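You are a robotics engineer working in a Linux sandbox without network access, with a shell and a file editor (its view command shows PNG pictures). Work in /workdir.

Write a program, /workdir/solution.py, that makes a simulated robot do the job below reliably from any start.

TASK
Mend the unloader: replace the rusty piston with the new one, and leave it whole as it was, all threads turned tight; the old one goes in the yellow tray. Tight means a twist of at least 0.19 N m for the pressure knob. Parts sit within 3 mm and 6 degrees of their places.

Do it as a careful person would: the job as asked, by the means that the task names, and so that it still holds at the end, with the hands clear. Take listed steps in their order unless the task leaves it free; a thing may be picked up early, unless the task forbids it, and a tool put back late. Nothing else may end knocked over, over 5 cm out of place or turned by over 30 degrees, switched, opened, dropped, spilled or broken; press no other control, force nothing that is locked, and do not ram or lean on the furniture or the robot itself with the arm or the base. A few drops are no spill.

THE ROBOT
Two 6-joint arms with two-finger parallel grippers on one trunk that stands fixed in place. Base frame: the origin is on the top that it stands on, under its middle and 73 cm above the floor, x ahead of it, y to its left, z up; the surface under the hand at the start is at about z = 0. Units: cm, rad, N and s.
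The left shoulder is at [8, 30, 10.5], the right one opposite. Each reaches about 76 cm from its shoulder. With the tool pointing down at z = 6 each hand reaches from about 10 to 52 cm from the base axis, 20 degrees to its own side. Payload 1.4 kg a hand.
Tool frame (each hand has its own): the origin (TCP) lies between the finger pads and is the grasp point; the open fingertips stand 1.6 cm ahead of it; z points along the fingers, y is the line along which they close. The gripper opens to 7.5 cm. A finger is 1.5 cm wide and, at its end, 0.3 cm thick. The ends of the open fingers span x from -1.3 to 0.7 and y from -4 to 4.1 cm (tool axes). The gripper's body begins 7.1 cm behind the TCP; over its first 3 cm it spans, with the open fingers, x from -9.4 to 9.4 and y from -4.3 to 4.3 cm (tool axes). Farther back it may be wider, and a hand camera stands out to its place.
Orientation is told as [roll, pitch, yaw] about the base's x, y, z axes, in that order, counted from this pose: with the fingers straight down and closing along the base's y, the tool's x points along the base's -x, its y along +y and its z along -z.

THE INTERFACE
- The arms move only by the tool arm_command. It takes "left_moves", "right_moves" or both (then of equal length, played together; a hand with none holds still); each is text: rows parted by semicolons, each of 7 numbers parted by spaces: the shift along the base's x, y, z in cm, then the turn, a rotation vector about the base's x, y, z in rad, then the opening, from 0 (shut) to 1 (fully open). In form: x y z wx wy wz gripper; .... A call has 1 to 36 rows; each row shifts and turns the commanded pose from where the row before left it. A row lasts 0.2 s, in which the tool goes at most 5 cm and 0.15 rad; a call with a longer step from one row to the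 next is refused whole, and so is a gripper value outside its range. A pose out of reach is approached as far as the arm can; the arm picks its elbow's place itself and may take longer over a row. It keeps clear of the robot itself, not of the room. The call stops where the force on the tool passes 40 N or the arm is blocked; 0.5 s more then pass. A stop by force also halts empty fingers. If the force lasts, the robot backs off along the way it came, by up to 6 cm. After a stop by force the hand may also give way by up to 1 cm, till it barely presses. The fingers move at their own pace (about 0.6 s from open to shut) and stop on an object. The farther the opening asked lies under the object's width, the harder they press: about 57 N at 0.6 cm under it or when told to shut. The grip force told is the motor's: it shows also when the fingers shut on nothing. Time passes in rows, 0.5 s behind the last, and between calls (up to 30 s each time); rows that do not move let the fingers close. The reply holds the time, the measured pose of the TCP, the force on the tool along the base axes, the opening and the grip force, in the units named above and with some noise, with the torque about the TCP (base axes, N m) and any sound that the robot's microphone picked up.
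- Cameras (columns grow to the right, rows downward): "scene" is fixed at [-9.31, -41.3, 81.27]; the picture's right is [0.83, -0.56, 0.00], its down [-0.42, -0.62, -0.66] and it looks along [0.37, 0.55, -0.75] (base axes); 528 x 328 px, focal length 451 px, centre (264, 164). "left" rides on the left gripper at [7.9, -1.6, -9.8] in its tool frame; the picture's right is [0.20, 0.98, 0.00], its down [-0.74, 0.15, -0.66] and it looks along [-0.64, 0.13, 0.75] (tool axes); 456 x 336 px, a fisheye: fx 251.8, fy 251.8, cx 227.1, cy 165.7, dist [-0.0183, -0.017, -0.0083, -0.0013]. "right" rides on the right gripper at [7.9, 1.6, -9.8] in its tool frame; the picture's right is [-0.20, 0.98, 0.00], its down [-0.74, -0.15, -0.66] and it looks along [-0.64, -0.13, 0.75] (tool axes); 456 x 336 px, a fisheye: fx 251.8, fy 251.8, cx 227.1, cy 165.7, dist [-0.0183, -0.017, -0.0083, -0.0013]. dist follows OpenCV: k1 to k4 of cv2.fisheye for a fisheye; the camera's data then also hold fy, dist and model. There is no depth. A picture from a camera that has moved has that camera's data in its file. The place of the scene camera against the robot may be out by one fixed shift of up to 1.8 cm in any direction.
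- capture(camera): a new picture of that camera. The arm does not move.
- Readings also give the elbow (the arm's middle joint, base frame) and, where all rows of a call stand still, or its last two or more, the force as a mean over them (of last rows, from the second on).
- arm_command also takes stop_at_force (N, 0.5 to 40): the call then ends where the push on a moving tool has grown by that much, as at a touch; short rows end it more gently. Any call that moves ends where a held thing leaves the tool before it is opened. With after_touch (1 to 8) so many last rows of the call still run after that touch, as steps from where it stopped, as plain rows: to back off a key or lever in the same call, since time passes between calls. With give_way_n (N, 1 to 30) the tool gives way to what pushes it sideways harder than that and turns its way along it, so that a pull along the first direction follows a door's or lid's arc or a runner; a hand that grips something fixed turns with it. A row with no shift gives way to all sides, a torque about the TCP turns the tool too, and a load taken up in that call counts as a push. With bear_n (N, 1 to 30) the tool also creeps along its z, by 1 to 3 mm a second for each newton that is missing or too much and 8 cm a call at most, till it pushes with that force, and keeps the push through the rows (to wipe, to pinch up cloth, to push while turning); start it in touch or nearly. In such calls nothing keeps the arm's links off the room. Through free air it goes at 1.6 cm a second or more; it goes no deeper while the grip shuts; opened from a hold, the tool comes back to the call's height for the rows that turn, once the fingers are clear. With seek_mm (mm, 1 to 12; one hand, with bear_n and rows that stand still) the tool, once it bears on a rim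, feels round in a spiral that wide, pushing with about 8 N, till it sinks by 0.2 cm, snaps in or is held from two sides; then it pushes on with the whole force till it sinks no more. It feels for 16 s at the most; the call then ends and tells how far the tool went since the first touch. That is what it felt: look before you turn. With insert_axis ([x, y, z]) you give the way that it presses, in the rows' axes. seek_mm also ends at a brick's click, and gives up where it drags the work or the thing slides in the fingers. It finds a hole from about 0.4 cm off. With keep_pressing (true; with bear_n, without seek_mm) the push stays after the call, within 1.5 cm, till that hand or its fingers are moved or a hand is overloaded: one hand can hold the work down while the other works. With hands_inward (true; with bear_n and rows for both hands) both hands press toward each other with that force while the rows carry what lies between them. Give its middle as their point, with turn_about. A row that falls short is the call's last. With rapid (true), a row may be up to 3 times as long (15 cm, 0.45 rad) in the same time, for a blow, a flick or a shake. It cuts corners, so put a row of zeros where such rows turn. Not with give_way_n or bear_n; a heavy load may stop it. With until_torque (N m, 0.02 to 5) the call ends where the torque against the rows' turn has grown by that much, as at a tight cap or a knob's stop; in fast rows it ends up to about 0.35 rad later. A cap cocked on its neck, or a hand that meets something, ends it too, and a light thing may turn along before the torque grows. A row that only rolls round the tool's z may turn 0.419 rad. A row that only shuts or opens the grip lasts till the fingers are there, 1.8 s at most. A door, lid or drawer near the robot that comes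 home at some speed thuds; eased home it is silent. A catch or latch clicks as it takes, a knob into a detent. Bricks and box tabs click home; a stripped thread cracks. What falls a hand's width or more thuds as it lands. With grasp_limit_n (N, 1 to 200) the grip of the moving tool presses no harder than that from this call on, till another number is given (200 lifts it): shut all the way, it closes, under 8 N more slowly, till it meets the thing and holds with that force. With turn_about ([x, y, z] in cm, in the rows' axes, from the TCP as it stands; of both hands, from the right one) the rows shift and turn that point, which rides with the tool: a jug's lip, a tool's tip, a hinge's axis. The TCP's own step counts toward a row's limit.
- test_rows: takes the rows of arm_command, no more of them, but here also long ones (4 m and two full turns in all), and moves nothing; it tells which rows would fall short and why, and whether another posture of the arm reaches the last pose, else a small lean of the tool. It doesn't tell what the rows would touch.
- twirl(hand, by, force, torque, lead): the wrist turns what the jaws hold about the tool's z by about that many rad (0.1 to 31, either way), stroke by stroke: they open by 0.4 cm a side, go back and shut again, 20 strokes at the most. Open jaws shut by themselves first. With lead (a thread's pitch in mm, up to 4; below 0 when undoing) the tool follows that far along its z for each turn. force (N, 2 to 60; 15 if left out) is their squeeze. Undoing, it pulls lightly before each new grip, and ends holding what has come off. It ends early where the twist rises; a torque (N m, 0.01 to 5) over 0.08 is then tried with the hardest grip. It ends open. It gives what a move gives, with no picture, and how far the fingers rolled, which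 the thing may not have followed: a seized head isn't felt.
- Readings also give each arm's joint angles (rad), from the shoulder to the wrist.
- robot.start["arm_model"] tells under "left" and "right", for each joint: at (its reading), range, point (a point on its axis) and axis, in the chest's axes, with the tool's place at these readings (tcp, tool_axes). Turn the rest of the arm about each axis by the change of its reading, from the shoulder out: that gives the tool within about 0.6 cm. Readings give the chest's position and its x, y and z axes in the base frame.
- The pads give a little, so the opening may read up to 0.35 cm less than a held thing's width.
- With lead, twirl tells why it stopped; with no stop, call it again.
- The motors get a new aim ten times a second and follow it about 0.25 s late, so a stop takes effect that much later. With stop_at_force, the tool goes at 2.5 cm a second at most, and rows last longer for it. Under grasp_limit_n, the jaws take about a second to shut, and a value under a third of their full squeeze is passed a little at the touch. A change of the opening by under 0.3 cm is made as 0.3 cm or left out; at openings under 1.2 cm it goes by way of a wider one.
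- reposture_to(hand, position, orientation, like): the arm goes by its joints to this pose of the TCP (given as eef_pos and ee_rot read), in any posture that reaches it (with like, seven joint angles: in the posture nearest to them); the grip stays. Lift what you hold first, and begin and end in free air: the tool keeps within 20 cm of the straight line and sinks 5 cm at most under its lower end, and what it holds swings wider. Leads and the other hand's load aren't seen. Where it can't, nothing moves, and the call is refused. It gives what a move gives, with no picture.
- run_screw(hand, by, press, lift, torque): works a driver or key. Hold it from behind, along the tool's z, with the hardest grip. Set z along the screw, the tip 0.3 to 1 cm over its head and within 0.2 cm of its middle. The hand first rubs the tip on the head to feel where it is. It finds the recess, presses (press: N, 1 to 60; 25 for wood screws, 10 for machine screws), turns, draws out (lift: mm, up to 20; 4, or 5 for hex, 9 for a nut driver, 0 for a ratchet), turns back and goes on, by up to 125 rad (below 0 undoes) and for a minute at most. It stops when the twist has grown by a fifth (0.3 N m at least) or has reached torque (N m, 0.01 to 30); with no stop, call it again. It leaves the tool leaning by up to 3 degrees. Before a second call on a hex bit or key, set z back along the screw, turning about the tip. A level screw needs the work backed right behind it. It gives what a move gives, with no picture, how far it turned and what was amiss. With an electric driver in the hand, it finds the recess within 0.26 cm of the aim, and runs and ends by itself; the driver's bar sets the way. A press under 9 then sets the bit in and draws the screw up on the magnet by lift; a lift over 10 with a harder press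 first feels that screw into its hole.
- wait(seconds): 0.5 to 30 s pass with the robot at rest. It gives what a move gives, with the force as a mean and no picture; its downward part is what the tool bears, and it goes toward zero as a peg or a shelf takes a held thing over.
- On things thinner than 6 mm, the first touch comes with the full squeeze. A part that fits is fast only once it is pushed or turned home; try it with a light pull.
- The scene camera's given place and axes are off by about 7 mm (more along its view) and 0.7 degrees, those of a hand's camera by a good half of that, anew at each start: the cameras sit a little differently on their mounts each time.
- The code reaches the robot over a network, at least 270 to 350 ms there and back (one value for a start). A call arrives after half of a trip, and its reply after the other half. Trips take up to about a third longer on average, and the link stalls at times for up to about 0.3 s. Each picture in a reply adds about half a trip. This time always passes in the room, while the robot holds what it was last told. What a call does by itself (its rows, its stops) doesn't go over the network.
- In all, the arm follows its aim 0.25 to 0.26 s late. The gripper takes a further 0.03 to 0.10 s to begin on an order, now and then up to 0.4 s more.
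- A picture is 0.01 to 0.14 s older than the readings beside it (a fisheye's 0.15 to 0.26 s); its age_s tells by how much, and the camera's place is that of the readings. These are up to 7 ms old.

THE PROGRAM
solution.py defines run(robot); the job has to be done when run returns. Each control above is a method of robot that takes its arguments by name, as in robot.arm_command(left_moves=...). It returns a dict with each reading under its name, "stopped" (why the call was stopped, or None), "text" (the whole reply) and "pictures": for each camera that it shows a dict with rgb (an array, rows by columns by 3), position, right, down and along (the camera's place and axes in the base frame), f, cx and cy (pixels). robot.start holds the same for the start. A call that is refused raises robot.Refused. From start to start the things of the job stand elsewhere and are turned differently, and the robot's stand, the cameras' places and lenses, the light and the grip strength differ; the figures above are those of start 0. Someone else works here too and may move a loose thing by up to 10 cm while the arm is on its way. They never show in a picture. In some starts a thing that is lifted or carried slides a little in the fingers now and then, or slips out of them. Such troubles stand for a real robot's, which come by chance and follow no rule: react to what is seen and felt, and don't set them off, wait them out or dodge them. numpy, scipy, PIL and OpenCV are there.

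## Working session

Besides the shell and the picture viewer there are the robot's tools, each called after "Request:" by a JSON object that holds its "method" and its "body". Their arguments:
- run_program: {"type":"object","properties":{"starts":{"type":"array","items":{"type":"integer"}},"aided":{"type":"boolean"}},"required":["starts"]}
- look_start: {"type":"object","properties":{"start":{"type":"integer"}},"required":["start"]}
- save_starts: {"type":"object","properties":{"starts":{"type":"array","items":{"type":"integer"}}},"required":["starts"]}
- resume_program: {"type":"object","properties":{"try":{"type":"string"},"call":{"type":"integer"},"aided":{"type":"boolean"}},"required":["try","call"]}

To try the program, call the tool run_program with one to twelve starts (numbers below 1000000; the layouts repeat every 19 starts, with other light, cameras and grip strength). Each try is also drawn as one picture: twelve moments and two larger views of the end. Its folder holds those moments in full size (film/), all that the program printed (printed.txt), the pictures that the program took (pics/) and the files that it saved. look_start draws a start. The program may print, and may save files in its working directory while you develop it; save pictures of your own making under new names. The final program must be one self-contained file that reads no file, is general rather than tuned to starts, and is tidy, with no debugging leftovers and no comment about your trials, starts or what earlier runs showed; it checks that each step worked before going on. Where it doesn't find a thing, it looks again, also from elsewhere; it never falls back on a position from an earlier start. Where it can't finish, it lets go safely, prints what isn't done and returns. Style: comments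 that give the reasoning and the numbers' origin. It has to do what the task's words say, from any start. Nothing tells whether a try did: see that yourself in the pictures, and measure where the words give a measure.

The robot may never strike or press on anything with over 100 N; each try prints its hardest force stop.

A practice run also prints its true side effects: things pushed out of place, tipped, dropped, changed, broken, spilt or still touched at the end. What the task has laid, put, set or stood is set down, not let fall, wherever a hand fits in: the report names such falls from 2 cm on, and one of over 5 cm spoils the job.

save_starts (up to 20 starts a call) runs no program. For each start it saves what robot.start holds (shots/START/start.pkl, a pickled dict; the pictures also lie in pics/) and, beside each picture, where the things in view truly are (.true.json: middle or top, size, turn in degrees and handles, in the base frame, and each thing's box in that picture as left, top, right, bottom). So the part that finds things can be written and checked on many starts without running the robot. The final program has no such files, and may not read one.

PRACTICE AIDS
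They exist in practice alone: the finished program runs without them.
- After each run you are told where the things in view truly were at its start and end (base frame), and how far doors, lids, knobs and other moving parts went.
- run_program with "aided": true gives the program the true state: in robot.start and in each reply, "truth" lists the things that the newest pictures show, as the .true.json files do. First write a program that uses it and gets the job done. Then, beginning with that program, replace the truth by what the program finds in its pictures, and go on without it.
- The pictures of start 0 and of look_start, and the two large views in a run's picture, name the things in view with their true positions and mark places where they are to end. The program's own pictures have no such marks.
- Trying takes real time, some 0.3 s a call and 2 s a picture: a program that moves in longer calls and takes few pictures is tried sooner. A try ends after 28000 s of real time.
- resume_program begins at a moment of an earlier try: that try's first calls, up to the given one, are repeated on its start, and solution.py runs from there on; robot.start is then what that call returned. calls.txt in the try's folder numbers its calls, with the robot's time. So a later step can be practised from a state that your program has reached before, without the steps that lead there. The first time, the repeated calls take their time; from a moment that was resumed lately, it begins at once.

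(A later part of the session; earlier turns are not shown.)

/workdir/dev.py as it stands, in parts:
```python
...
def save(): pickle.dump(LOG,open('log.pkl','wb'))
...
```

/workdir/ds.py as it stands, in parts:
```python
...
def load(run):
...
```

Request:
{"method": "run_program", "body": {"starts": [412,413,414,415,416,417,418,419,420,421,422,423]}}

```text
start 412: the program ran to its end; ended at 584 s after 353 calls; force stops 0; side effects: none; picture: runs/055_start412/film.png
truly, at the start (base frame, cm): new piston middle [25.6, 7.2, 2.2], turned 10.0 degrees; pressure knob middle [29.5, -3.0, 7.4], turned -90.0 degrees; scrap top [26.5, -16.8, 0.4], turned -89.0 degrees; green spray tip middle [37.3, 26.5, 2.1], turned -90.0 degrees; red spray tip middle [32.9, 26.5, 2.1], turned -90.0 degrees; nozzle cone middle [30.5, -33.0, 3.4], turned -90.0 degrees; black spray tip middle [28.5, 26.5, 2.1], turned -90.0 degrees; rotor middle [33.5, -41.0, 1.9], turned -90.0 degrees; white spray tip middle [24.1, 26.5, 2.1], turned -90.0 degrees; control panel middle [32.0, 46.5, 2.3], turned -90.0 degrees; yellow tray middle [26.5, -16.8, 1.1], turned -89.0 degrees; gauze filter middle [24.5, -41.0, 1.3], turned -90.0 degrees; hour meter middle [18.5, 34.0, 1.3], turned -102.0 degrees; leaflet middle [57.9, 46.5, 13.3], turned -90.0 degrees; nozzle inlet body middle [30.5, -52.0, 2.2], turned -90.0 degrees; pressure gauge middle [18.3, 42.0, 1.4], turned -65.0 degrees
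truly, at the end (base frame, cm): new piston middle [29.5, -3.0, 5.2], turned -3.0 degrees; pressure knob middle [29.5, -3.0, 7.4], turned 72.0 degrees; rusty piston middle [26.4, -17.2, 2.6], turned -106.0 degrees; scrap top [26.5, -16.8, 0.4], turned -89.0 degrees; nozzle cone middle [30.5, -33.0, 3.4], turned -90.0 degrees; gauze filter middle [24.5, -41.0, 1.3], turned -90.0 degrees; rotor middle [33.5, -41.0, 1.9], turned -90.0 degrees; control panel middle [32.0, 46.5, 2.3], turned -90.0 degrees; yellow tray middle [26.5, -16.8, 1.1], turned -89.0 degrees; nozzle inlet body middle [30.5, -52.0, 2.2], turned -90.0 degrees; leaflet middle [57.9, 46.5, 13.3], turned -90.0 degrees; leaflet middle [57.9, -52.0, 13.3], turned -90.0 degrees
The knob holds 0.83 N m after 4.01 turns.
Done: the new piston is in the valve and the rusty one in the tray.

start 413: the program ran to its end; ended at 596 s after 364 calls; force stops 0; side effects: none; picture: runs/055_start413/film.png
truly, at the start (base frame, cm): new piston middle [29.7, 26.5, 2.2], turned -135.0 degrees; pressure knob middle [34.5, 12.0, 7.4], turned -90.0 degrees; scrap top [35.1, -5.6, 0.4], turned -123.0 degrees; rotor middle [38.5, -26.0, 1.9], turned -90.0 degrees; nozzle inlet body middle [35.5, -37.0, 2.2], turned -90.0 degrees; red spray tip middle [37.9, 41.5, 2.1], turned -90.0 degrees; green spray tip middle [42.3, 41.5, 2.1], turned -90.0 degrees; nozzle cone middle [35.5, -18.0, 3.4], turned -90.0 degrees; gauze filter middle [29.5, -26.0, 1.3], turned -90.0 degrees; black spray tip middle [33.5, 41.5, 2.1], turned -90.0 degrees; white spray tip middle [29.1, 41.5, 2.1], turned -90.0 degrees; yellow spray tip middle [24.7, 41.5, 2.1], turned -90.0 degrees; leaflet middle [62.9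, -37.0, 13.3], turned -90.0 degrees; leaflet middle [57.8, 9.6, 13.3], turned -98.0 degrees; yellow tray middle [35.1, -5.6, 1.1], turned -123.0 degrees; hour meter middle [23.5, 49.0, 1.3], turned -102.0 degrees
truly, at the end (base frame, cm): pressure knob middle [34.5, 12.0, 7.4], turned -171.0 degrees; rusty piston middle [35.5, -5.6, 2.6], turned -56.0 degrees; scrap top [35.1, -5.6, 0.4], turned -123.0 degrees; yellow spray tip middle [24.7, 41.5, 2.1], turned -90.0 degrees; white spray tip middle [29.1, 41.5, 2.1], turned -90.0 degrees; gauze filter middle [29.5, -26.0, 1.3], turned -90.0 degrees; black spray tip middle [33.5, 41.5, 2.1], turned -90.0 degrees; nozzle inlet body middle [35.5, -37.0, 2.2], turned -90.0 degrees; hour meter middle [23.5, 49.0, 1.3], turned -102.0 degrees; red spray tip middle [37.9, 41.5, 2.1], turned -90.0 degrees; nozzle cone middle [35.5, -18.0, 3.4], turned -90.0 degrees; green spray tip middle [42.3, 41.5, 2.1], turned -90.0 degrees; pressure gauge middle [23.3, 57.0, 1.4], turned -65.0 degrees; yellow tray middle [35.1, -5.6, 1.1], turned -123.0 degrees; soap knob middle [23.8, 63.9, 0.9], turned -130.0 degrees; control panel middle [37.0, 61.5, 2.3], turned -90.0 degrees
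The knob holds 0.81 N m after 3.99 turns.
Done: the new piston is in the valve and the rusty one in the tray.

start 414: the program ran to its end; ended at 650 s after 395 calls; force stops 0; side effects: none; picture: runs/055_start414/film.png
truly, at the start (base frame, cm): pressure knob middle [24.5, -3.0, 7.4], turned -90.0 degrees; scrap top [23.7, -20.6, 0.4], turned -68.0 degrees; green spray tip middle [32.3, 26.5, 2.1], turned -90.0 degrees; red spray tip middle [27.9, 26.5, 2.1], turned -90.0 degrees; nozzle cone middle [25.5, -33.0, 3.4], turned -90.0 degrees; black spray tip middle [23.5, 26.5, 2.1], turned -90.0 degrees; rotor middle [28.5, -41.0, 1.9], turned -90.0 degrees; leaflet middle [52.9, 46.5, 13.3], turned -90.0 degrees; yellow tray middle [23.7, -20.6, 1.1], turned -68.0 degrees; control panel middle [27.0, 46.5, 2.3], turned -90.0 degrees; leaflet middle [50.5, -7.3, 13.3], turned -91.0 degrees; gauze filter middle [19.5, -41.0, 1.3], turned -90.0 degrees; leaflet middle [52.9, -52.0, 13.3], turned -90.0 degrees; nozzle inlet body middle [25.5, -52.0, 2.2], turned -90.0 degrees; rocker unit middle [13.5, 54.5, 1.4], turned -75.0 degrees; light switch rocker middle [63.4, -25.0, 46.3], turned to 7.0 degrees (shut -7.0, open 7.0)
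truly, at the end (base frame, cm): new piston middle [24.5, -3.0, 5.2], turned 99.0 degrees; piston guide middle [24.5, -3.0, 5.9], turned -100.0 degrees; blue spring middle [24.6, -3.0, 8.1], turned -129.0 degrees; pressure knob middle [24.5, -3.0, 7.4], turned 83.0 degrees; rusty piston middle [24.1, -20.7, 2.6], turned -66.0 degrees; scrap top [23.7, -20.6, 0.4], turned -68.0 degrees; nozzle cone middle [25.5, -33.0, 3.4], turned -90.0 degrees; black spray tip middle [23.5, 26.5, 2.1], turned -90.0 degrees; white spray tip middle [19.1, 26.5, 2.1], turned -90.0 degrees; red spray tip middle [27.9, 26.5, 2.1], turned -90.0 degrees; yellow spray tip middle [14.7, 26.5, 2.1], turned -90.0 degrees; hour meter middle [13.5, 34.0, 1.3], turned -102.0 degrees; gauze filter middle [19.5, -41.0, 1.3], turned -90.0 degrees; rotor middle [28.5, -41.0, 1.9], turned -90.0 degrees; green spray tip middle [32.3, 26.5, 2.1], turned -90.0 degrees; control panel middle [27.0, 46.5, 2.3], turned -90.0 degrees
truly, parts that move: light switch rocker turns from -7 (shut) to 7 (open) degrees: 7 at the start, 7 to 7 on the way, 7 at the end
The knob holds 0.73 N m after 4.02 turns.
Done: the new piston is in the valve and the rusty one in the tray.

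start 415: the program ran to its end; ended at 592 s after 347 calls; force stops 0; side effects: none; picture: runs/055_start415/film.png
truly, at the start (base frame, cm): new piston middle [22.2, 11.9, 2.2], turned -51.0 degrees; pressure knob middle [29.5, -3.0, 7.4], turned -90.0 degrees; scrap top [18.5, -10.3, 0.4], turned -78.0 degrees; green spray tip middle [37.3, 26.5, 2.1], turned -90.0 degrees; red spray tip middle [32.9, 26.5, 2.1], turned -90.0 degrees; nozzle cone middle [30.5, -33.0, 3.4], turned -90.0 degrees; black spray tip middle [28.5, 26.5, 2.1], turned -90.0 degrees; rotor middle [33.5, -41.0, 1.9], turned -90.0 degrees; white spray tip middle [24.1, 26.5, 2.1], turned -90.0 degrees; control panel middle [32.0, 46.5, 2.3], turned -90.0 degrees; gauze filter middle [24.5, -41.0, 1.3], turned -90.0 degrees; yellow spray tip middle [19.7, 26.5, 2.1], turned -90.0 degrees; hour meter middle [18.5, 34.0, 1.3], turned -102.0 degrees; leaflet middle [57.9, 46.5, 13.3], turned -90.0 degrees; nozzle inlet body middle [30.5, -52.0, 2.2], turned -90.0 degrees; pressure gauge middle [18.3, 42.0, 1.4], turned -65.0 degrees
truly, at the end (base frame, cm): new piston middle [29.5, -3.0, 5.2], turned -64.0 degrees; pressure knob middle [29.5, -3.0, 7.4], turned 71.0 degrees; rusty piston middle [18.3, -10.5, 2.6], turned -81.0 degrees; scrap top [18.5, -10.3, 0.4], turned -78.0 degrees; yellow spray tip middle [19.7, 26.5, 2.1], turned -90.0 degrees; white spray tip middle [24.1, 26.5, 2.1], turned -90.0 degrees; hour meter middle [18.5, 34.0, 1.3], turned -102.0 degrees; nozzle cone middle [30.5, -33.0, 3.4], turned -90.0 degrees; black spray tip middle [28.5, 26.5, 2.1], turned -90.0 degrees; gauze filter middle [24.5, -41.0, 1.3], turned -90.0 degrees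; pressure gauge middle [18.3, 42.0, 1.4], turned -65.0 degrees; red spray tip middle [32.9, 26.5, 2.1], turned -90.0 degrees; rotor middle [33.5, -41.0, 1.9], turned -90.0 degrees; green spray tip middle [37.3, 26.5, 2.1], turned -90.0 degrees; control panel middle [32.0, 46.5, 2.3], turned -90.0 degrees; nozzle inlet body middle [30.5, -52.0, 2.2], turned -90.0 degrees
The knob holds 0.77 N m after 4.01 turns.
Done: the new piston is in the valve and the rusty one in the tray.

start 416: the program ran to its end; ended at 578 s after 364 calls; force stops 0; side effects: none; picture: runs/055_start416/film.png
truly, at the start (base frame, cm): new piston middle [25.0, -9.2, 2.2], turned 63.0 degrees; pressure knob middle [29.5, -3.0, 7.4], turned -90.0 degrees; scrap top [32.8, 14.8, 0.4], turned -148.0 degrees; green spray tip middle [37.3, 26.5, 2.1], turned -90.0 degrees; red spray tip middle [32.9, 26.5, 2.1], turned -90.0 degrees; nozzle cone middle [30.5, -33.0, 3.4], turned -90.0 degrees; black spray tip middle [28.5, 26.5, 2.1], turned -90.0 degrees; rotor middle [33.5, -41.0, 1.9], turned -90.0 degrees; white spray tip middle [24.1, 26.5, 2.1], turned -90.0 degrees; yellow tray middle [32.8, 14.8, 1.1], turned -148.0 degrees; control panel middle [32.0, 46.5, 2.3], turned -90.0 degrees; gauze filter middle [24.5, -41.0, 1.3], turned -90.0 degrees; yellow spray tip middle [19.7, 26.5, 2.1], turned -90.0 degrees; hour meter middle [18.5, 34.0, 1.3], turned -102.0 degrees; leaflet middle [57.9, 46.5, 13.3], turned -90.0 degrees; nozzle inlet body middle [30.5, -52.0, 2.2], turned -90.0 degrees
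truly, at the end (base frame, cm): new piston middle [29.5, -3.0, 5.2], turned 64.0 degrees; pressure knob middle [29.5, -3.0, 7.4], turned 100.0 degrees; rusty piston middle [31.9, 12.6, 2.6], turned -29.0 degrees; scrap top [32.8, 14.8, 0.4], turned -148.0 degrees; hour meter middle [18.5, 34.0, 1.3], turned -102.0 degrees; yellow spray tip middle [19.7, 26.5, 2.1], turned -90.0 degrees; white spray tip middle [24.1, 26.5, 2.1], turned -90.0 degrees; nozzle cone middle [30.5, -33.0, 3.4], turned -90.0 degrees; black spray tip middle [28.5, 26.5, 2.1], turned -90.0 degrees; gauze filter middle [24.5, -41.0, 1.3], turned -90.0 degrees; pressure gauge middle [18.3, 42.0, 1.4], turned -65.0 degrees; red spray tip middle [32.9, 26.5, 2.1], turned -90.0 degrees; rotor middle [33.5, -41.0, 1.9], turned -90.0 degrees; control panel middle [32.0, 46.5, 2.3], turned -90.0 degrees; green spray tip middle [37.3, 26.5, 2.1], turned -90.0 degrees; soap knob middle [18.8, 48.9, 0.9], turned -130.0 degrees
The rusty piston has slipped out of the fingers.
The knob holds 0.80 N m after 4.01 turns.
Done: the new piston is in the valve and the rusty one in the tray.

start 417: the program ran to its end; ended at 604 s after 377 calls; force stops 0; side effects: none; picture: runs/055_start417/film.png
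truly, at the start (base frame, cm): new piston middle [32.8, -9.6, 2.2], turned 102.0 degrees; pressure knob middle [34.5, 2.0, 7.4], turned -90.0 degrees; scrap top [22.3, -2.6, 0.4], turned -93.0 degrees; red spray tip middle [37.9, 31.5, 2.1], turned -90.0 degrees; green spray tip middle [42.3, 31.5, 2.1], turned -90.0 degrees; nozzle cone middle [35.5, -28.0, 3.4], turned -90.0 degrees; black spray tip middle [33.5, 31.5, 2.1], turned -90.0 degrees; rotor middle [38.5, -36.0, 1.9], turned -90.0 degrees; white spray tip middle [29.1, 31.5, 2.1], turned -90.0 degrees; gauze filter middle [29.5, -36.0, 1.3], turned -90.0 degrees; yellow spray tip middle [24.7, 31.5, 2.1], turned -90.0 degrees; nozzle inlet body middle [35.5, -47.0, 2.2], turned -90.0 degrees; hour meter middle [23.5, 39.0, 1.3], turned -102.0 degrees; control panel middle [37.0, 51.5, 2.3], turned -90.0 degrees; pressure gauge middle [23.3, 47.0, 1.4], turned -65.0 degrees; leaflet middle [57.6, 6.9, 13.3], turned -94.0 degrees
truly, at the end (base frame, cm): pressure knob middle [34.5, 2.0, 7.4], turned 59.0 degrees; rusty piston middle [22.5, -2.7, 2.6], turned 157.0 degrees; scrap top [22.3, -2.6, 0.4], turned -93.0 degrees; yellow spray tip middle [24.7, 31.5, 2.1], turned -90.0 degrees; white spray tip middle [29.1, 31.5, 2.1], turned -90.0 degrees; hour meter middle [23.5, 39.0, 1.3], turned -102.0 degrees; gauze filter middle [29.5, -36.0, 1.3], turned -90.0 degrees; black spray tip middle [33.5, 31.5, 2.1], turned -90.0 degrees; pressure gauge middle [23.3, 47.0, 1.4], turned -65.0 degrees; nozzle cone middle [35.5, -28.0, 3.4], turned -90.0 degrees; red spray tip middle [37.9, 31.5, 2.1], turned -90.0 degrees; rotor middle [38.5, -36.0, 1.9], turned -90.0 degrees; green spray tip middle [42.3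, 31.5, 2.1], turned -90.0 degrees; nozzle inlet body middle [35.5, -47.0, 2.2], turned -90.0 degrees; soap knob middle [23.8, 53.9, 0.9], turned -130.0 degrees; control panel middle [37.0, 51.5, 2.3], turned -90.0 degrees
The knob holds 0.83 N m after 4.00 turns.
Done: the new piston is in the valve and the rusty one in the tray.

start 418: the program ran to its end; ended at 608 s after 364 calls; force stops 0; side effects: none; picture: runs/055_start418/film.png
truly, at the start (base frame, cm): new piston middle [38.5, 5.2, 2.2], turned -63.0 degrees; pressure knob middle [29.5, 2.0, 7.4], turned -90.0 degrees; scrap top [16.3, -1.6, 0.4], turned 167.0 degrees; green spray tip middle [37.3, 31.5, 2.1], turned -90.0 degrees; red spray tip middle [32.9, 31.5, 2.1], turned -90.0 degrees; nozzle cone middle [30.5, -28.0, 3.4], turned -90.0 degrees; rotor middle [33.5, -36.0, 1.9], turned -90.0 degrees; black spray tip middle [28.5, 31.5, 2.1], turned -90.0 degrees; white spray tip middle [24.1, 31.5, 2.1], turned -90.0 degrees; gauze filter middle [24.5, -36.0, 1.3], turned -90.0 degrees; yellow spray tip middle [19.7, 31.5, 2.1], turned -90.0 degrees; nozzle inlet body middle [30.5, -47.0, 2.2], turned -90.0 degrees; control panel middle [32.0, 51.5, 2.3], turned -90.0 degrees; leaflet middle [57.9, -47.0, 13.3], turned -90.0 degrees; hour meter middle [18.5, 39.0, 1.3], turned -102.0 degrees; leaflet middle [57.9, 51.5, 13.3], turned -90.0 degrees
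truly, at the end (base frame, cm): pressure knob middle [29.5, 2.0, 7.4], turned 112.0 degrees; rusty piston middle [16.3, -1.9, 2.6], turned -112.0 degrees; scrap top [16.3, -1.6, 0.4], turned 167.0 degrees; yellow spray tip middle [19.7, 31.5, 2.1], turned -90.0 degrees; white spray tip middle [24.1, 31.5, 2.1], turned -90.0 degrees; gauze filter middle [24.5, -36.0, 1.3], turned -90.0 degrees; black spray tip middle [28.5, 31.5, 2.1], turned -90.0 degrees; hour meter middle [18.5, 39.0, 1.3], turned -102.0 degrees; nozzle cone middle [30.5, -28.0, 3.4], turned -90.0 degrees; red spray tip middle [32.9, 31.5, 2.1], turned -90.0 degrees; rotor middle [33.5, -36.0, 1.9], turned -90.0 degrees; pressure gauge middle [18.3, 47.0, 1.4], turned -65.0 degrees; green spray tip middle [37.3, 31.5, 2.1], turned -90.0 degrees; nozzle inlet body middle [30.5, -47.0, 2.2], turned -90.0 degrees; control panel middle [32.0, 51.5, 2.3], turned -90.0 degrees; soap knob middle [18.8, 53.9, 0.9], turned -130.0 degrees
The knob holds 0.89 N m after 4.00 turns.
Done: the new piston is in the valve and the rusty one in the tray.

start 419: the program ran to its end; ended at 599 s after 385 calls; force stops 0; side effects: none; picture: runs/055_start419/film.png
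truly, at the start (base frame, cm): new piston middle [26.3, -2.5, 2.2], turned 46.0 degrees; pressure knob middle [34.5, 2.0, 7.4], turned -90.0 degrees; scrap top [34.5, -13.8, 0.4], turned -59.0 degrees; red spray tip middle [37.9, 31.5, 2.1], turned -90.0 degrees; green spray tip middle [42.3, 31.5, 2.1], turned -90.0 degrees; nozzle cone middle [35.5, -28.0, 3.4], turned -90.0 degrees; black spray tip middle [33.5, 31.5, 2.1], turned -90.0 degrees; rotor middle [38.5, -36.0, 1.9], turned -90.0 degrees; white spray tip middle [29.1, 31.5, 2.1], turned -90.0 degrees; gauze filter middle [29.5, -36.0, 1.3], turned -90.0 degrees; yellow spray tip middle [24.7, 31.5, 2.1], turned -90.0 degrees; yellow tray middle [34.5, -13.8, 1.1], turned -59.0 degrees; nozzle inlet body middle [35.5, -47.0, 2.2], turned -90.0 degrees; hour meter middle [23.5, 39.0, 1.3], turned -102.0 degrees; control panel middle [37.0, 51.5, 2.3], turned -90.0 degrees; pressure gauge middle [23.3, 47.0, 1.4], turned -65.0 degrees
truly, at the end (base frame, cm): pressure knob middle [34.5, 2.0, 7.4], turned 61.0 degrees; rusty piston middle [33.8, -12.0, 2.6], turned -102.0 degrees; scrap top [34.5, -13.8, 0.4], turned -59.0 degrees; yellow spray tip middle [24.7, 31.5, 2.1], turned -90.0 degrees; white spray tip middle [29.1, 31.5, 2.1], turned -90.0 degrees; hour meter middle [23.5, 39.0, 1.3], turned -102.0 degrees; gauze filter middle [29.5, -36.0, 1.3], turned -90.0 degrees; black spray tip middle [33.5, 31.5, 2.1], turned -90.0 degrees; pressure gauge middle [23.3, 47.0, 1.4], turned -65.0 degrees; nozzle cone middle [35.5, -28.0, 3.4], turned -90.0 degrees; red spray tip middle [37.9, 31.5, 2.1], turned -90.0 degrees; rotor middle [38.5, -36.0, 1.9], turned -90.0 degrees; green spray tip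 middle [42.3, 31.5, 2.1], turned -90.0 degrees; soap knob middle [23.8, 53.9, 0.9], turned -130.0 degrees; nozzle inlet body middle [35.5, -47.0, 2.2], turned -90.0 degrees; control panel middle [37.0, 51.5, 2.3], turned -90.0 degrees
The knob holds 0.81 N m after 3.99 turns.
Done: the new piston is in the valve and the rusty one in the tray.

start 420: the program ran to its end; ended at 547 s after 340 calls; force stops 0; side effects: none; picture: runs/055_start420/film.png
truly, at the start (base frame, cm): new piston middle [19.6, 20.4, 2.2], turned 55.0 degrees; pressure knob middle [34.5, 7.0, 7.4], turned -90.0 degrees; scrap top [24.4, -5.8, 0.4], turned -85.0 degrees; rotor middle [38.5, -31.0, 1.9], turned -90.0 degrees; red spray tip middle [37.9, 36.5, 2.1], turned -90.0 degrees; green spray tip middle [42.3, 36.5, 2.1], turned -90.0 degrees; nozzle cone middle [35.5, -23.0, 3.4], turned -90.0 degrees; black spray tip middle [33.5, 36.5, 2.1], turned -90.0 degrees; gauze filter middle [29.5, -31.0, 1.3], turned -90.0 degrees; white spray tip middle [29.1, 36.5, 2.1], turned -90.0 degrees; nozzle inlet body middle [35.5, -42.0, 2.2], turned -90.0 degrees; yellow spray tip middle [24.7, 36.5, 2.1], turned -90.0 degrees; hour meter middle [23.5, 44.0, 1.3], turned -102.0 degrees; leaflet middle [62.9, -42.0, 13.3], turned -90.0 degrees; control panel middle [37.0, 56.5, 2.3], turned -90.0 degrees; leaflet middle [57.5, 6.8, 13.3], turned -86.0 degrees
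truly, at the end (base frame, cm): pressure knob middle [34.5, 7.0, 7.4], turned 53.0 degrees; rusty piston middle [24.7, -5.8, 2.6], turned -174.0 degrees; scrap top [24.4, -5.8, 0.4], turned -85.0 degrees; yellow spray tip middle [24.7, 36.5, 2.1], turned -90.0 degrees; white spray tip middle [29.1, 36.5, 2.1], turned -90.0 degrees; gauze filter middle [29.5, -31.0, 1.3], turned -90.0 degrees; black spray tip middle [33.5, 36.5, 2.1], turned -90.0 degrees; hour meter middle [23.5, 44.0, 1.3], turned -102.0 degrees; nozzle cone middle [35.5, -23.0, 3.4], turned -90.0 degrees; red spray tip middle [37.9, 36.5, 2.1], turned -90.0 degrees; nozzle inlet body middle [35.5, -42.0, 2.2], turned -90.0 degrees; rotor middle [38.5, -31.0, 1.9], turned -90.0 degrees; pressure gauge middle [23.3, 52.0, 1.4], turned -65.0 degrees; green spray tip middle [42.3, 36.5, 2.1], turned -90.0 degrees; soap knob middle [23.8, 58.9, 0.9], turned -130.0 degrees; yellow tray middle [24.4, -5.8, 1.1], turned -85.0 degrees
The knob holds 0.83 N m after 3.99 turns.
Done: the new piston is in the valve and the rusty one in the tray.

start 421: the program ran to its end; ended at 574 s after 364 calls; force stops 0; side effects: none; picture: runs/055_start421/film.png
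truly, at the start (base frame, cm): new piston middle [29.6, -9.5, 2.2], turned 134.0 degrees; pressure knob middle [34.5, 2.0, 7.4], turned -90.0 degrees; scrap top [19.3, 7.3, 0.4], turned 152.0 degrees; red spray tip middle [37.9, 31.5, 2.1], turned -90.0 degrees; green spray tip middle [42.3, 31.5, 2.1], turned -90.0 degrees; black spray tip middle [33.5, 31.5, 2.1], turned -90.0 degrees; nozzle cone middle [35.5, -28.0, 3.4], turned -90.0 degrees; rotor middle [38.5, -36.0, 1.9], turned -90.0 degrees; white spray tip middle [29.1, 31.5, 2.1], turned -90.0 degrees; gauze filter middle [29.5, -36.0, 1.3], turned -90.0 degrees; yellow spray tip middle [24.7, 31.5, 2.1], turned -90.0 degrees; hour meter middle [23.5, 39.0, 1.3], turned -102.0 degrees; nozzle inlet body middle [35.5, -47.0, 2.2], turned -90.0 degrees; control panel middle [37.0, 51.5, 2.3], turned -90.0 degrees; pressure gauge middle [23.3, 47.0, 1.4], turned -65.0 degrees; leaflet middle [52.3, 7.2, 13.3], turned -90.0 degrees
truly, at the end (base frame, cm): pressure knob middle [34.5, 2.0, 7.4], turned 52.0 degrees; rusty piston middle [19.4, 7.8, 2.6], turned -97.0 degrees; scrap top [19.3, 7.3, 0.4], turned 152.0 degrees; yellow spray tip middle [24.7, 31.5, 2.1], turned -90.0 degrees; white spray tip middle [29.1, 31.5, 2.1], turned -90.0 degrees; hour meter middle [23.5, 39.0, 1.3], turned -102.0 degrees; gauze filter middle [29.5, -36.0, 1.3], turned -90.0 degrees; black spray tip middle [33.5, 31.5, 2.1], turned -90.0 degrees; nozzle cone middle [35.5, -28.0, 3.4], turned -90.0 degrees; pressure gauge middle [23.3, 47.0, 1.4], turned -65.0 degrees; red spray tip middle [37.9, 31.5, 2.1], turned -90.0 degrees; rotor middle [38.5, -36.0, 1.9], turned -90.0 degrees; green spray tip middle [42.3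, 31.5, 2.1], turned -90.0 degrees; nozzle inlet body middle [35.5, -47.0, 2.2], turned -90.0 degrees; soap knob middle [23.8, 53.9, 0.9], turned -130.0 degrees; control panel middle [37.0, 51.5, 2.3], turned -90.0 degrees
The knob holds 0.87 N m after 4.00 turns.
Done: the new piston is in the valve and the rusty one in the tray.

start 422: the program ran to its end; ended at 619 s after 389 calls; force stops 0; side effects: none; picture: runs/055_start422/film.png
truly, at the start (base frame, cm): new piston middle [40.4, 13.9, 2.2], turned -53.0 degrees; pressure knob middle [34.5, -3.0, 7.4], turned -90.0 degrees; scrap top [22.7, -19.6, 0.4], turned -128.0 degrees; red spray tip middle [37.9, 26.5, 2.1], turned -90.0 degrees; green spray tip middle [42.3, 26.5, 2.1], turned -90.0 degrees; nozzle cone middle [35.5, -33.0, 3.4], turned -90.0 degrees; black spray tip middle [33.5, 26.5, 2.1], turned -90.0 degrees; white spray tip middle [29.1, 26.5, 2.1], turned -90.0 degrees; rotor middle [38.5, -41.0, 1.9], turned -90.0 degrees; yellow spray tip middle [24.7, 26.5, 2.1], turned -90.0 degrees; gauze filter middle [29.5, -41.0, 1.3], turned -90.0 degrees; control panel middle [37.0, 46.5, 2.3], turned -90.0 degrees; hour meter middle [23.5, 34.0, 1.3], turned -102.0 degrees; pressure gauge middle [23.3, 42.0, 1.4], turned -65.0 degrees; yellow tray middle [22.7, -19.6, 1.1], turned -128.0 degrees; nozzle inlet body middle [35.5, -52.0, 2.2], turned -90.0 degrees
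truly, at the end (base frame, cm): new piston middle [34.5, -3.0, 5.2], turned -126.0 degrees; piston guide middle [34.5, -3.0, 5.9], turned -91.0 degrees; blue spring middle [34.5, -3.0, 8.1], turned -150.0 degrees; pressure knob middle [34.5, -3.0, 7.4], turned 123.0 degrees; rusty piston middle [22.8, -20.0, 2.6], turned -103.0 degrees; scrap top [22.7, -19.6, 0.4], turned -128.0 degrees; gauze filter middle [29.5, -41.0, 1.3], turned -90.0 degrees; nozzle cone middle [35.5, -33.0, 3.4], turned -90.0 degrees; yellow tray middle [22.7, -19.6, 1.1], turned -128.0 degrees; rotor middle [38.5, -41.0, 1.9], turned -90.0 degrees; nozzle inlet body middle [35.5, -52.0, 2.2], turned -90.0 degrees; leaflet middle [62.9, 46.5, 13.3], turned -90.0 degrees
The knob holds 0.74 N m after 4.01 turns.
Done: the new piston is in the valve and the rusty one in the tray.

start 423: the program ran to its end; ended at 573 s after 346 calls; force stops 0; side effects: none; picture: runs/055_start423/film.png
truly, at the start (base frame, cm): new piston middle [23.0, 24.1, 2.2], turned -2.0 degrees; pressure knob middle [19.5, 12.0, 7.4], turned -90.0 degrees; scrap top [17.2, -4.7, 0.4], turned -97.0 degrees; green spray tip middle [27.3, 41.5, 2.1], turned -90.0 degrees; leaflet middle [47.9, -37.0, 13.3], turned -90.0 degrees; red spray tip middle [22.9, 41.5, 2.1], turned -90.0 degrees; rotor middle [23.5, -26.0, 1.9], turned -90.0 degrees; leaflet middle [38.5, 13.0, 13.3], turned -91.0 degrees; black spray tip middle [18.5, 41.5, 2.1], turned -90.0 degrees; nozzle cone middle [20.5, -18.0, 3.4], turned -90.0 degrees; white spray tip middle [14.1, 41.5, 2.1], turned -90.0 degrees; nozzle inlet body middle [20.5, -37.0, 2.2], turned -90.0 degrees; yellow tray middle [17.2, -4.7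, 1.1], turned -97.0 degrees; hour meter middle [8.5, 49.0, 1.3], turned -102.0 degrees; control panel middle [22.0, 61.5, 2.3], turned -90.0 degrees; leaflet middle [47.9, 61.5, 13.3], turned -90.0 degrees
truly, at the end (base frame, cm): pressure knob middle [19.5, 12.0, 7.4], turned 108.0 degrees; rusty piston middle [17.7, -4.9, 2.6], turned -58.0 degrees; scrap top [17.2, -4.7, 0.4], turned -97.0 degrees; nozzle inlet body middle [20.5, -37.0, 2.2], turned -90.0 degrees; black spray tip middle [18.5, 41.5, 2.1], turned -90.0 degrees; red spray tip middle [22.9, 41.5, 2.1], turned -90.0 degrees; rotor middle [23.5, -26.0, 1.9], turned -90.0 degrees; white spray tip middle [14.1, 41.5, 2.1], turned -90.0 degrees; green spray tip middle [27.3, 41.5, 2.1], turned -90.0 degrees; gauze filter middle [14.5, -26.0, 1.3], turned -90.0 degrees; nozzle cone middle [20.5, -18.0, 3.4], turned -90.0 degrees; hour meter middle [8.5, 49.0, 1.3], turned -102.0 degrees; leaflet middle [38.5, 13.0, 13.3], turned -91.0 degrees; leaflet middle [47.9, -37.0, 13.3], turned -90.0 degrees; pressure gauge middle [8.3, 57.0, 1.4], turned -65.0 degrees; control panel middle [22.0, 61.5, 2.3], turned -90.0 degrees
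The knob holds 0.84 N m after 4.00 turns.
Done: the new piston is in the valve and the rusty one in the tray.
```

View /workdir/runs/055_start416/film.png

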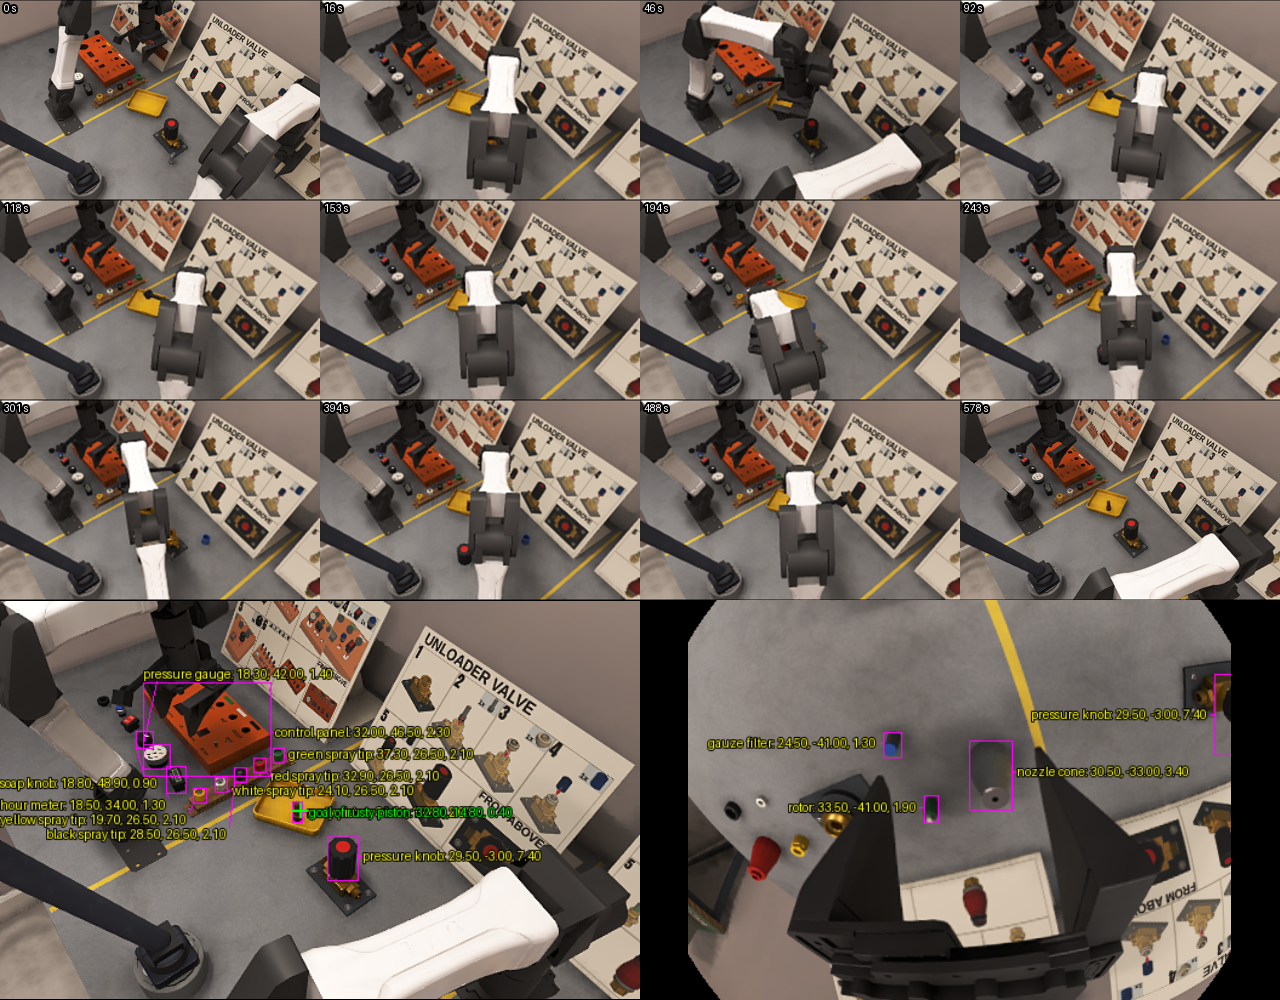

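```bash
cd /workdir && cat runs/055_start416/printed.txt; ls runs/055_start416; grep -n "slipped out" solution.py; sed -n 1,200p runs/055_start416/calls.txt | cut -c1-170 | sed -n 95,200p
```

```text
The rusty piston has slipped out of the fingers.
The knob holds 0.80 N m after 4.01 turns.
Done: the new piston is in the valve and the rusty one in the tray.
calls.txt
film
film.png
pics
printed.txt
solution.py
974:                raise Lost("has slipped out of the fingers", place)
1773:        """Find a part that has slipped out of the fingers or is not where it was."""
95 194.8 s arm_command
96 195.9 s arm_command
97 197.0 s arm_command
98 198.2 s arm_command
99 200.3 s arm_command
100 200.6 s capture
101 201.4 s test_rows
102 204.8 s arm_command
103 205.1 s capture
104 206.9 s arm_command
105 208.0 s arm_command
106 208.5 s capture
107 210.2 s arm_command
108 211.8 s arm_command
109 212.1 s capture
110 212.9 s test_rows
111 213.3 s test_rows
112 213.8 s test_rows
113 214.2 s test_rows
114 214.6 s test_rows
115 215.0 s test_rows
116 218.5 s arm_command
117 218.8 s capture
118 221.3 s arm_command
119 222.4 s arm_command
120 223.4 s arm_command
121 224.5 s arm_command
122 225.5 s arm_command
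123 226.6 s arm_command
124 227.8 s arm_command
125 230.3 s arm_command
126 230.6 s capture
127 231.4 s test_rows
128 234.2 s arm_command
129 234.6 s capture
130 236.2 s arm_command
131 237.3 s arm_command
132 237.6 s capture
133 239.6 s arm_command
134 241.8 s arm_command
135 242.2 s capture
136 242.9 s test_rows
137 243.3 s test_rows
138 243.7 s test_rows
139 244.2 s test_rows
140 244.6 s test_rows
141 244.9 s test_rows
142 248.4 s arm_command
143 248.8 s capture
144 251.6 s arm_command
145 252.6 s arm_command
146 253.7 s arm_command
147 254.7 s arm_command
148 255.8 s arm_command
149 257.0 s arm_command
150 259.3 s arm_command
151 259.6 s capture
152 260.5 s test_rows
153 263.4 s arm_command
154 263.8 s capture
155 265.4 s arm_command
156 266.4 s arm_command
157 267.5 s arm_command
158 267.8 s capture
159 269.1 s arm_command
160 270.5 s arm_command
161 272.4 s arm_command
162 273.8 s arm_command
163 274.3 s test_rows
164 276.3 s arm_command
165 276.7 s capture
166 278.3 s arm_command
167 279.3 s arm_command
168 279.7 s capture
169 281.1 s arm_command
170 283.4 s arm_command
171 283.7 s capture
172 285.4 s test_rows
173 289.6 s arm_command
174 289.9 s capture
175 292.5 s arm_command
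176 293.5 s arm_command
177 294.6 s arm_command
178 295.6 s arm_command
179 296.7 s arm_command
180 297.9 s arm_command
181 299.8 s arm_command
182 300.1 s capture
183 300.9 s test_rows
184 306.0 s arm_command
185 306.3 s capture
186 309.4 s arm_command
187 309.7 s capture
188 312.0 s arm_command
189 312.3 s capture
190 313.9 s arm_command
191 315.3 s arm_command
192 315.7 s capture
193 316.3 s test_rows
194 319.8 s arm_command
195 320.1 s capture
196 322.2 s arm_command
197 322.5 s capture
198 323.8 s arm_command
199 324.8 s arm_command
200 326.0 s arm_command
```

```bash
cd /workdir && ls runs/055_start416/pics | tr '\n' ' ' | head -c 4000; echo; sed -n 935,1000p solution.py
```

```text
000_left.json 000_left.png 000_right.json 000_right.png 000_scene.json 000_scene.png 001_scene.json 001_scene.png 004_scene.json 004_scene.png 008_right.json 008_right.png 011_right.json 011_right.png 015_right.json 015_right.png 019_right.json 019_right.png 023_right.json 023_right.png 026_right.json 026_right.png 032_left.json 032_left.png 035_left.json 035_left.png 039_left.json 039_left.png 043_left.json 043_left.png 047_left.json 047_left.png 050_left.json 050_left.png 054_right.json 054_right.png 105_right.json 105_right.png 114_right.json 114_right.png 123_right.json 123_right.png 127_right.json 127_right.png 130_right.json 130_right.png 133_right.json 133_right.png 142_right.json 142_right.png 152_right.json 152_right.png 155_right.json 155_right.png 158_right.json 158_right.png 161_right.json 161_right.png 170_right.json 170_right.png 179_right.json 179_right.png 182_right.json 182_right.png 186_right.json 186_right.png 194_right.json 194_right.png 197_right.json 197_right.png 200_right.json 200_right.png 204_right.json 204_right.png 212_right.json 212_right.png 216_right.json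 216_right.png 218_right.json 218_right.png 220_right.json 220_right.png 223_right.json 223_right.png 227_right.json 227_right.png 229_right.json 229_right.png 235_right.json 235_right.png 252_right.json 252_right.png 255_right.json 255_right.png 258_right.json 258_right.png 261_right.json 261_right.png 264_right.json 264_right.png 267_right.json 267_right.png 269_right.json 269_right.png 275_right.json 275_right.png 293_right.json 293_right.png 296_right.json 296_right.png 298_right.json 298_right.png 300_right.json 300_right.png 303_right.json 303_right.png 306_right.json 306_right.png 308_right.json 308_right.png 312_right.json 312_right.png 323_right.json 323_right.png 326_right.json 326_right.png 329_right.json 329_right.png 331_right.json 331_right.png 334_right.json 334_right.png 336_right.json 336_right.png 338_right.json 338_right.png 340_right.json 340_right.png 405_right.json 405_right.png 

        self.read = reading("eef_pos"), Rotation.from_euler("xyz", reading("ee_rot")).as_matrix() @ TOOL_DOWN
        self.opening, self.twist = float(reading("opening")), reading("wrist_torque")[2]

    def moves(self, rows):
        return {f"{self.side}_moves": ";".join(
            " ".join(f"{number:.5f}" for number in [*row, self.grip / FULL_OPENING]) for row in rows)}

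    def steps_to(self, poses):
        """The shifts and turns that take the command through poses, and the command then."""
        steps, aim = [], self.aim
        for pose in poses:
            position, axes = self.as_read(*self.tool_at(pose))
            before, aim = aim, (position + self.trim[:3], turn(self.trim[3:]) @ axes)
            steps.append(np.r_[aim[0] - before[0], turn_of(aim[1] @ before[1].T)])
        return steps, aim

    def permits(self, pose):
        """Whether the hand can come down to a pose without meeting the robot itself; the robot knows."""
        if any(apart(pose.point, bar.point) < 2.0 and abs(pose.spin - bar.spin) < 0.2 for bar in self.barred):
            return False
        over = lifted(pose, max(TRANSIT + FINGERTIP - pose.point[2], 0.0))
        legs = [self.path(self.pose(), over, step=8.0, angle=0.5), self.path(over, pose, step=4.0)]
        if None in legs:
            return False
        answer = self.robot.test_rows(**self.moves(self.steps_to(chain(*legs))[0]))["text"]
        return ("robot's body" if self.other.out else "would meet") not in answer  # that one will make way

    def send(self, rows, **options):
        """Play rows of shifts and turns. False if they were stopped or fell short."""
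        for first in range(0, len(rows), 36):
            reply = self.robot.arm_command(**self.moves(rows[first:first + 36]), **options)
            self.take_readings(reply)
            whole = not reply["stopped"] and "out of reach" not in reply["text"]
            if not whole:
                self.aim = self.read  # the robot has done the same
            if self.load is not None and (self.opening < 0.5 or "left the tool" in reply["text"]):
                place = self.held().middle
                self.empty()
                raise Lost("has slipped out of the fingers", place)
            if not whole:
                return False
        return True

    def follow(self, poses, **options):
        """Move through the poses, a row for each unless that would be too long."""
        rows, longest = [], np.array([4.5, 0.4 if options.get("rapid") else 0.145])
        steps, self.aim = self.steps_to(poses)
        for step in steps:
            count = 1 + int(max(length(step.reshape(2, 3)) / longest))
            rows += [step / count] * count
        return self.send(rows, **options)

    def error(self, pose):
        """The shift and the turn that the hand lacks to a pose."""
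        now, (position, axes) = self.tool(), self.tool_at(pose)
        return np.r_[position - now[0], turn_of(axes @ now[1].T)]

    def settle(self, pose, within, tries=5):
        """Trim the command until the tip is so near the pose; sticking joints need some tries."""
        for _ in range(tries):
            miss = self.pose().point - pose.point
            error = self.error(pose)
            if length(miss[:2]) < within and abs(miss[2]) < 1.3 * within and length(error[3:]) < 0.015:
                return
            unexplained = error - self.steps_to([pose])[0][0]
```

```bash
cd /workdir && python - <<'E'
from PIL import Image, ImageDraw
import json
ns=[194,197,200,204,212,216,218,220,223,227,229,235]
W,H=456,336
im=Image.new('RGB',(W*4,H*3))
for i,n in enumerate(ns):
    p=f'runs/055_start416/pics/{n:03d}_right'
    t=Image.open(p+'.png').convert('RGB')
    j=json.load(open(p+'.json'))
    ImageDraw.Draw(t).text((60,4),f"{n} {[round(x,1) for x in j['position']]}",fill=(255,255,0))
    im.paste(t,(i%4*W,i//4*H))
im.save('/tmp/slip416.png')
E
sed -n 180,240p runs/055_start416/calls.txt | tr '\n' ';'
```

```text
180 297.9 s arm_command;181 299.8 s arm_command;182 300.1 s capture;183 300.9 s test_rows;184 306.0 s arm_command;185 306.3 s capture;186 309.4 s arm_command;187 309.7 s capture;188 312.0 s arm_command;189 312.3 s capture;190 313.9 s arm_command;191 315.3 s arm_command;192 315.7 s capture;193 316.3 s test_rows;194 319.8 s arm_command;195 320.1 s capture;196 322.2 s arm_command;197 322.5 s capture;198 323.8 s arm_command;199 324.8 s arm_command;200 326.0 s arm_command;201 327.0 s arm_command;202 328.1 s arm_command;203 328.4 s capture;204 329.7 s arm_command;205 330.8 s arm_command;206 331.8 s arm_command;207 332.9 s arm_command;208 333.9 s arm_command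;209 334.9 s arm_command;210 336.0 s arm_command;211 337.0 s arm_command;212 338.1 s arm_command;213 339.1 s arm_command;214 340.2 s arm_command;215 343.2 s arm_command;216 344.3 s arm_command;217 345.7 s arm_command;218 347.2 s arm_command;219 347.5 s capture;220 348.2 s test_rows;221 351.3 s arm_command;222 351.6 s capture;223 354.9 s arm_command;224 355.2 s capture;225 357.5 s arm_command;226 358.6 s arm_command;227 358.9 s capture;228 360.7 s arm_command;229 362.1 s arm_command;230 362.5 s capture;231 363.1 s test_rows;232 367.0 s arm_command;233 367.4 s capture;234 368.8 s arm_command;235 369.2 s capture;236 370.5 s arm_command;237 371.5 s arm_command;238 372.6 s arm_command;239 373.6 s arm_command;240 374.0 s capture;
```

View /tmp/slip416.png

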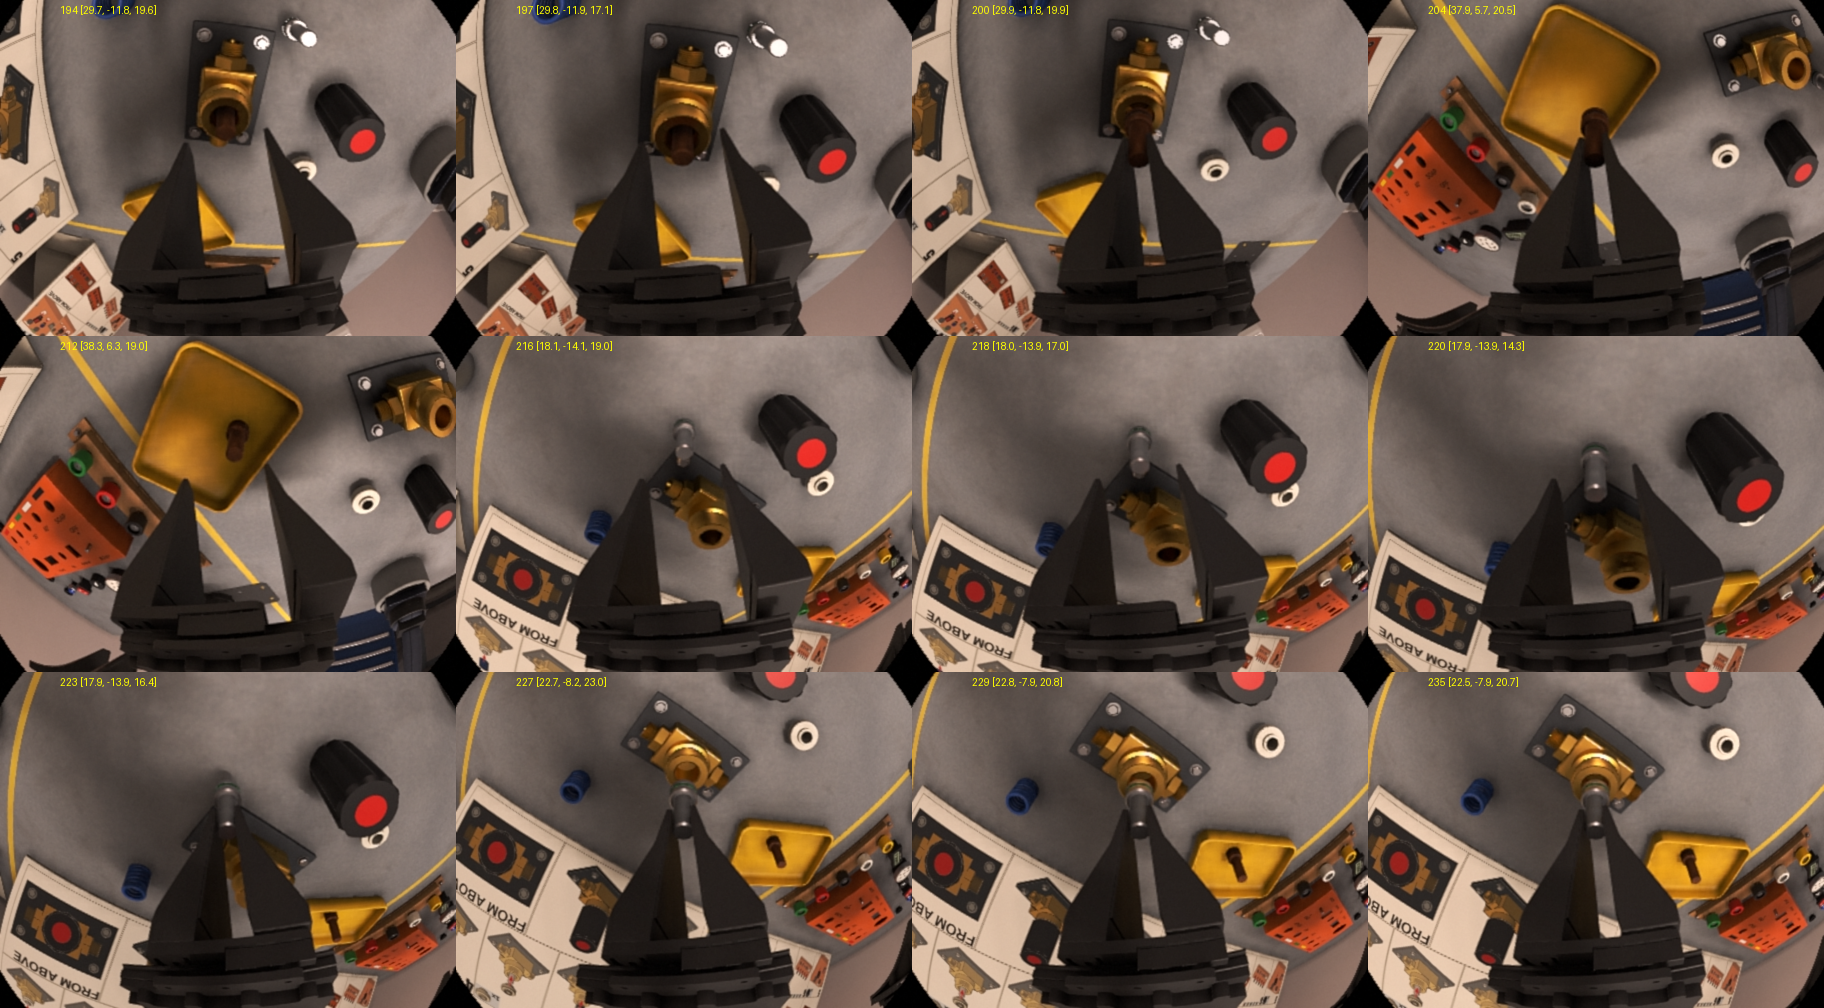

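```bash
cd /workdir && python - <<'E'
from PIL import Image, ImageDraw
import json
ns=[170,179,182,186,194,197]
W,H=456,336
im=Image.new('RGB',(W*3,H*2))
for i,n in enumerate(ns):
    p=f'runs/055_start416/pics/{n:03d}_right'
    t=Image.open(p+'.png').convert('RGB')
    j=json.load(open(p+'.json'))
    ImageDraw.Draw(t).text((60,4),f"{n} {[round(x,1) for x in j['position']]}",fill=(255,255,0))
    im.paste(t,(i%3*W,i//3*H))
im.save('/tmp/slip416b.png')
print(j)
E
grep -n "def pick\|def take\|def grasp\|def lift\|def fetch" solution.py
```

```text
{'position': [29.77, -11.88, 17.1], 'right': [-0.9979, -0.0612, 0.0167], 'down': [-0.0343, 0.7423, 0.6691], 'along': [-0.0534, 0.6672, -0.743], 'f': 251.8, 'cx': 227.1, 'cy': 165.7, 'fy': 251.8, 'dist': [-0.0183, -0.017, -0.0083, -0.0013], 'model': 'fisheye', 'age_s': 0.157}
727:def lifted(pose, by):
932:    def take_readings(self, reply):
1371:def grasp_pose(grasp, part, solid):
1828:    def grasp(self, arm, part):
1841:    def take_from_valve(self, part):
1870:    def take_from_bench(self, grasp, part):
```

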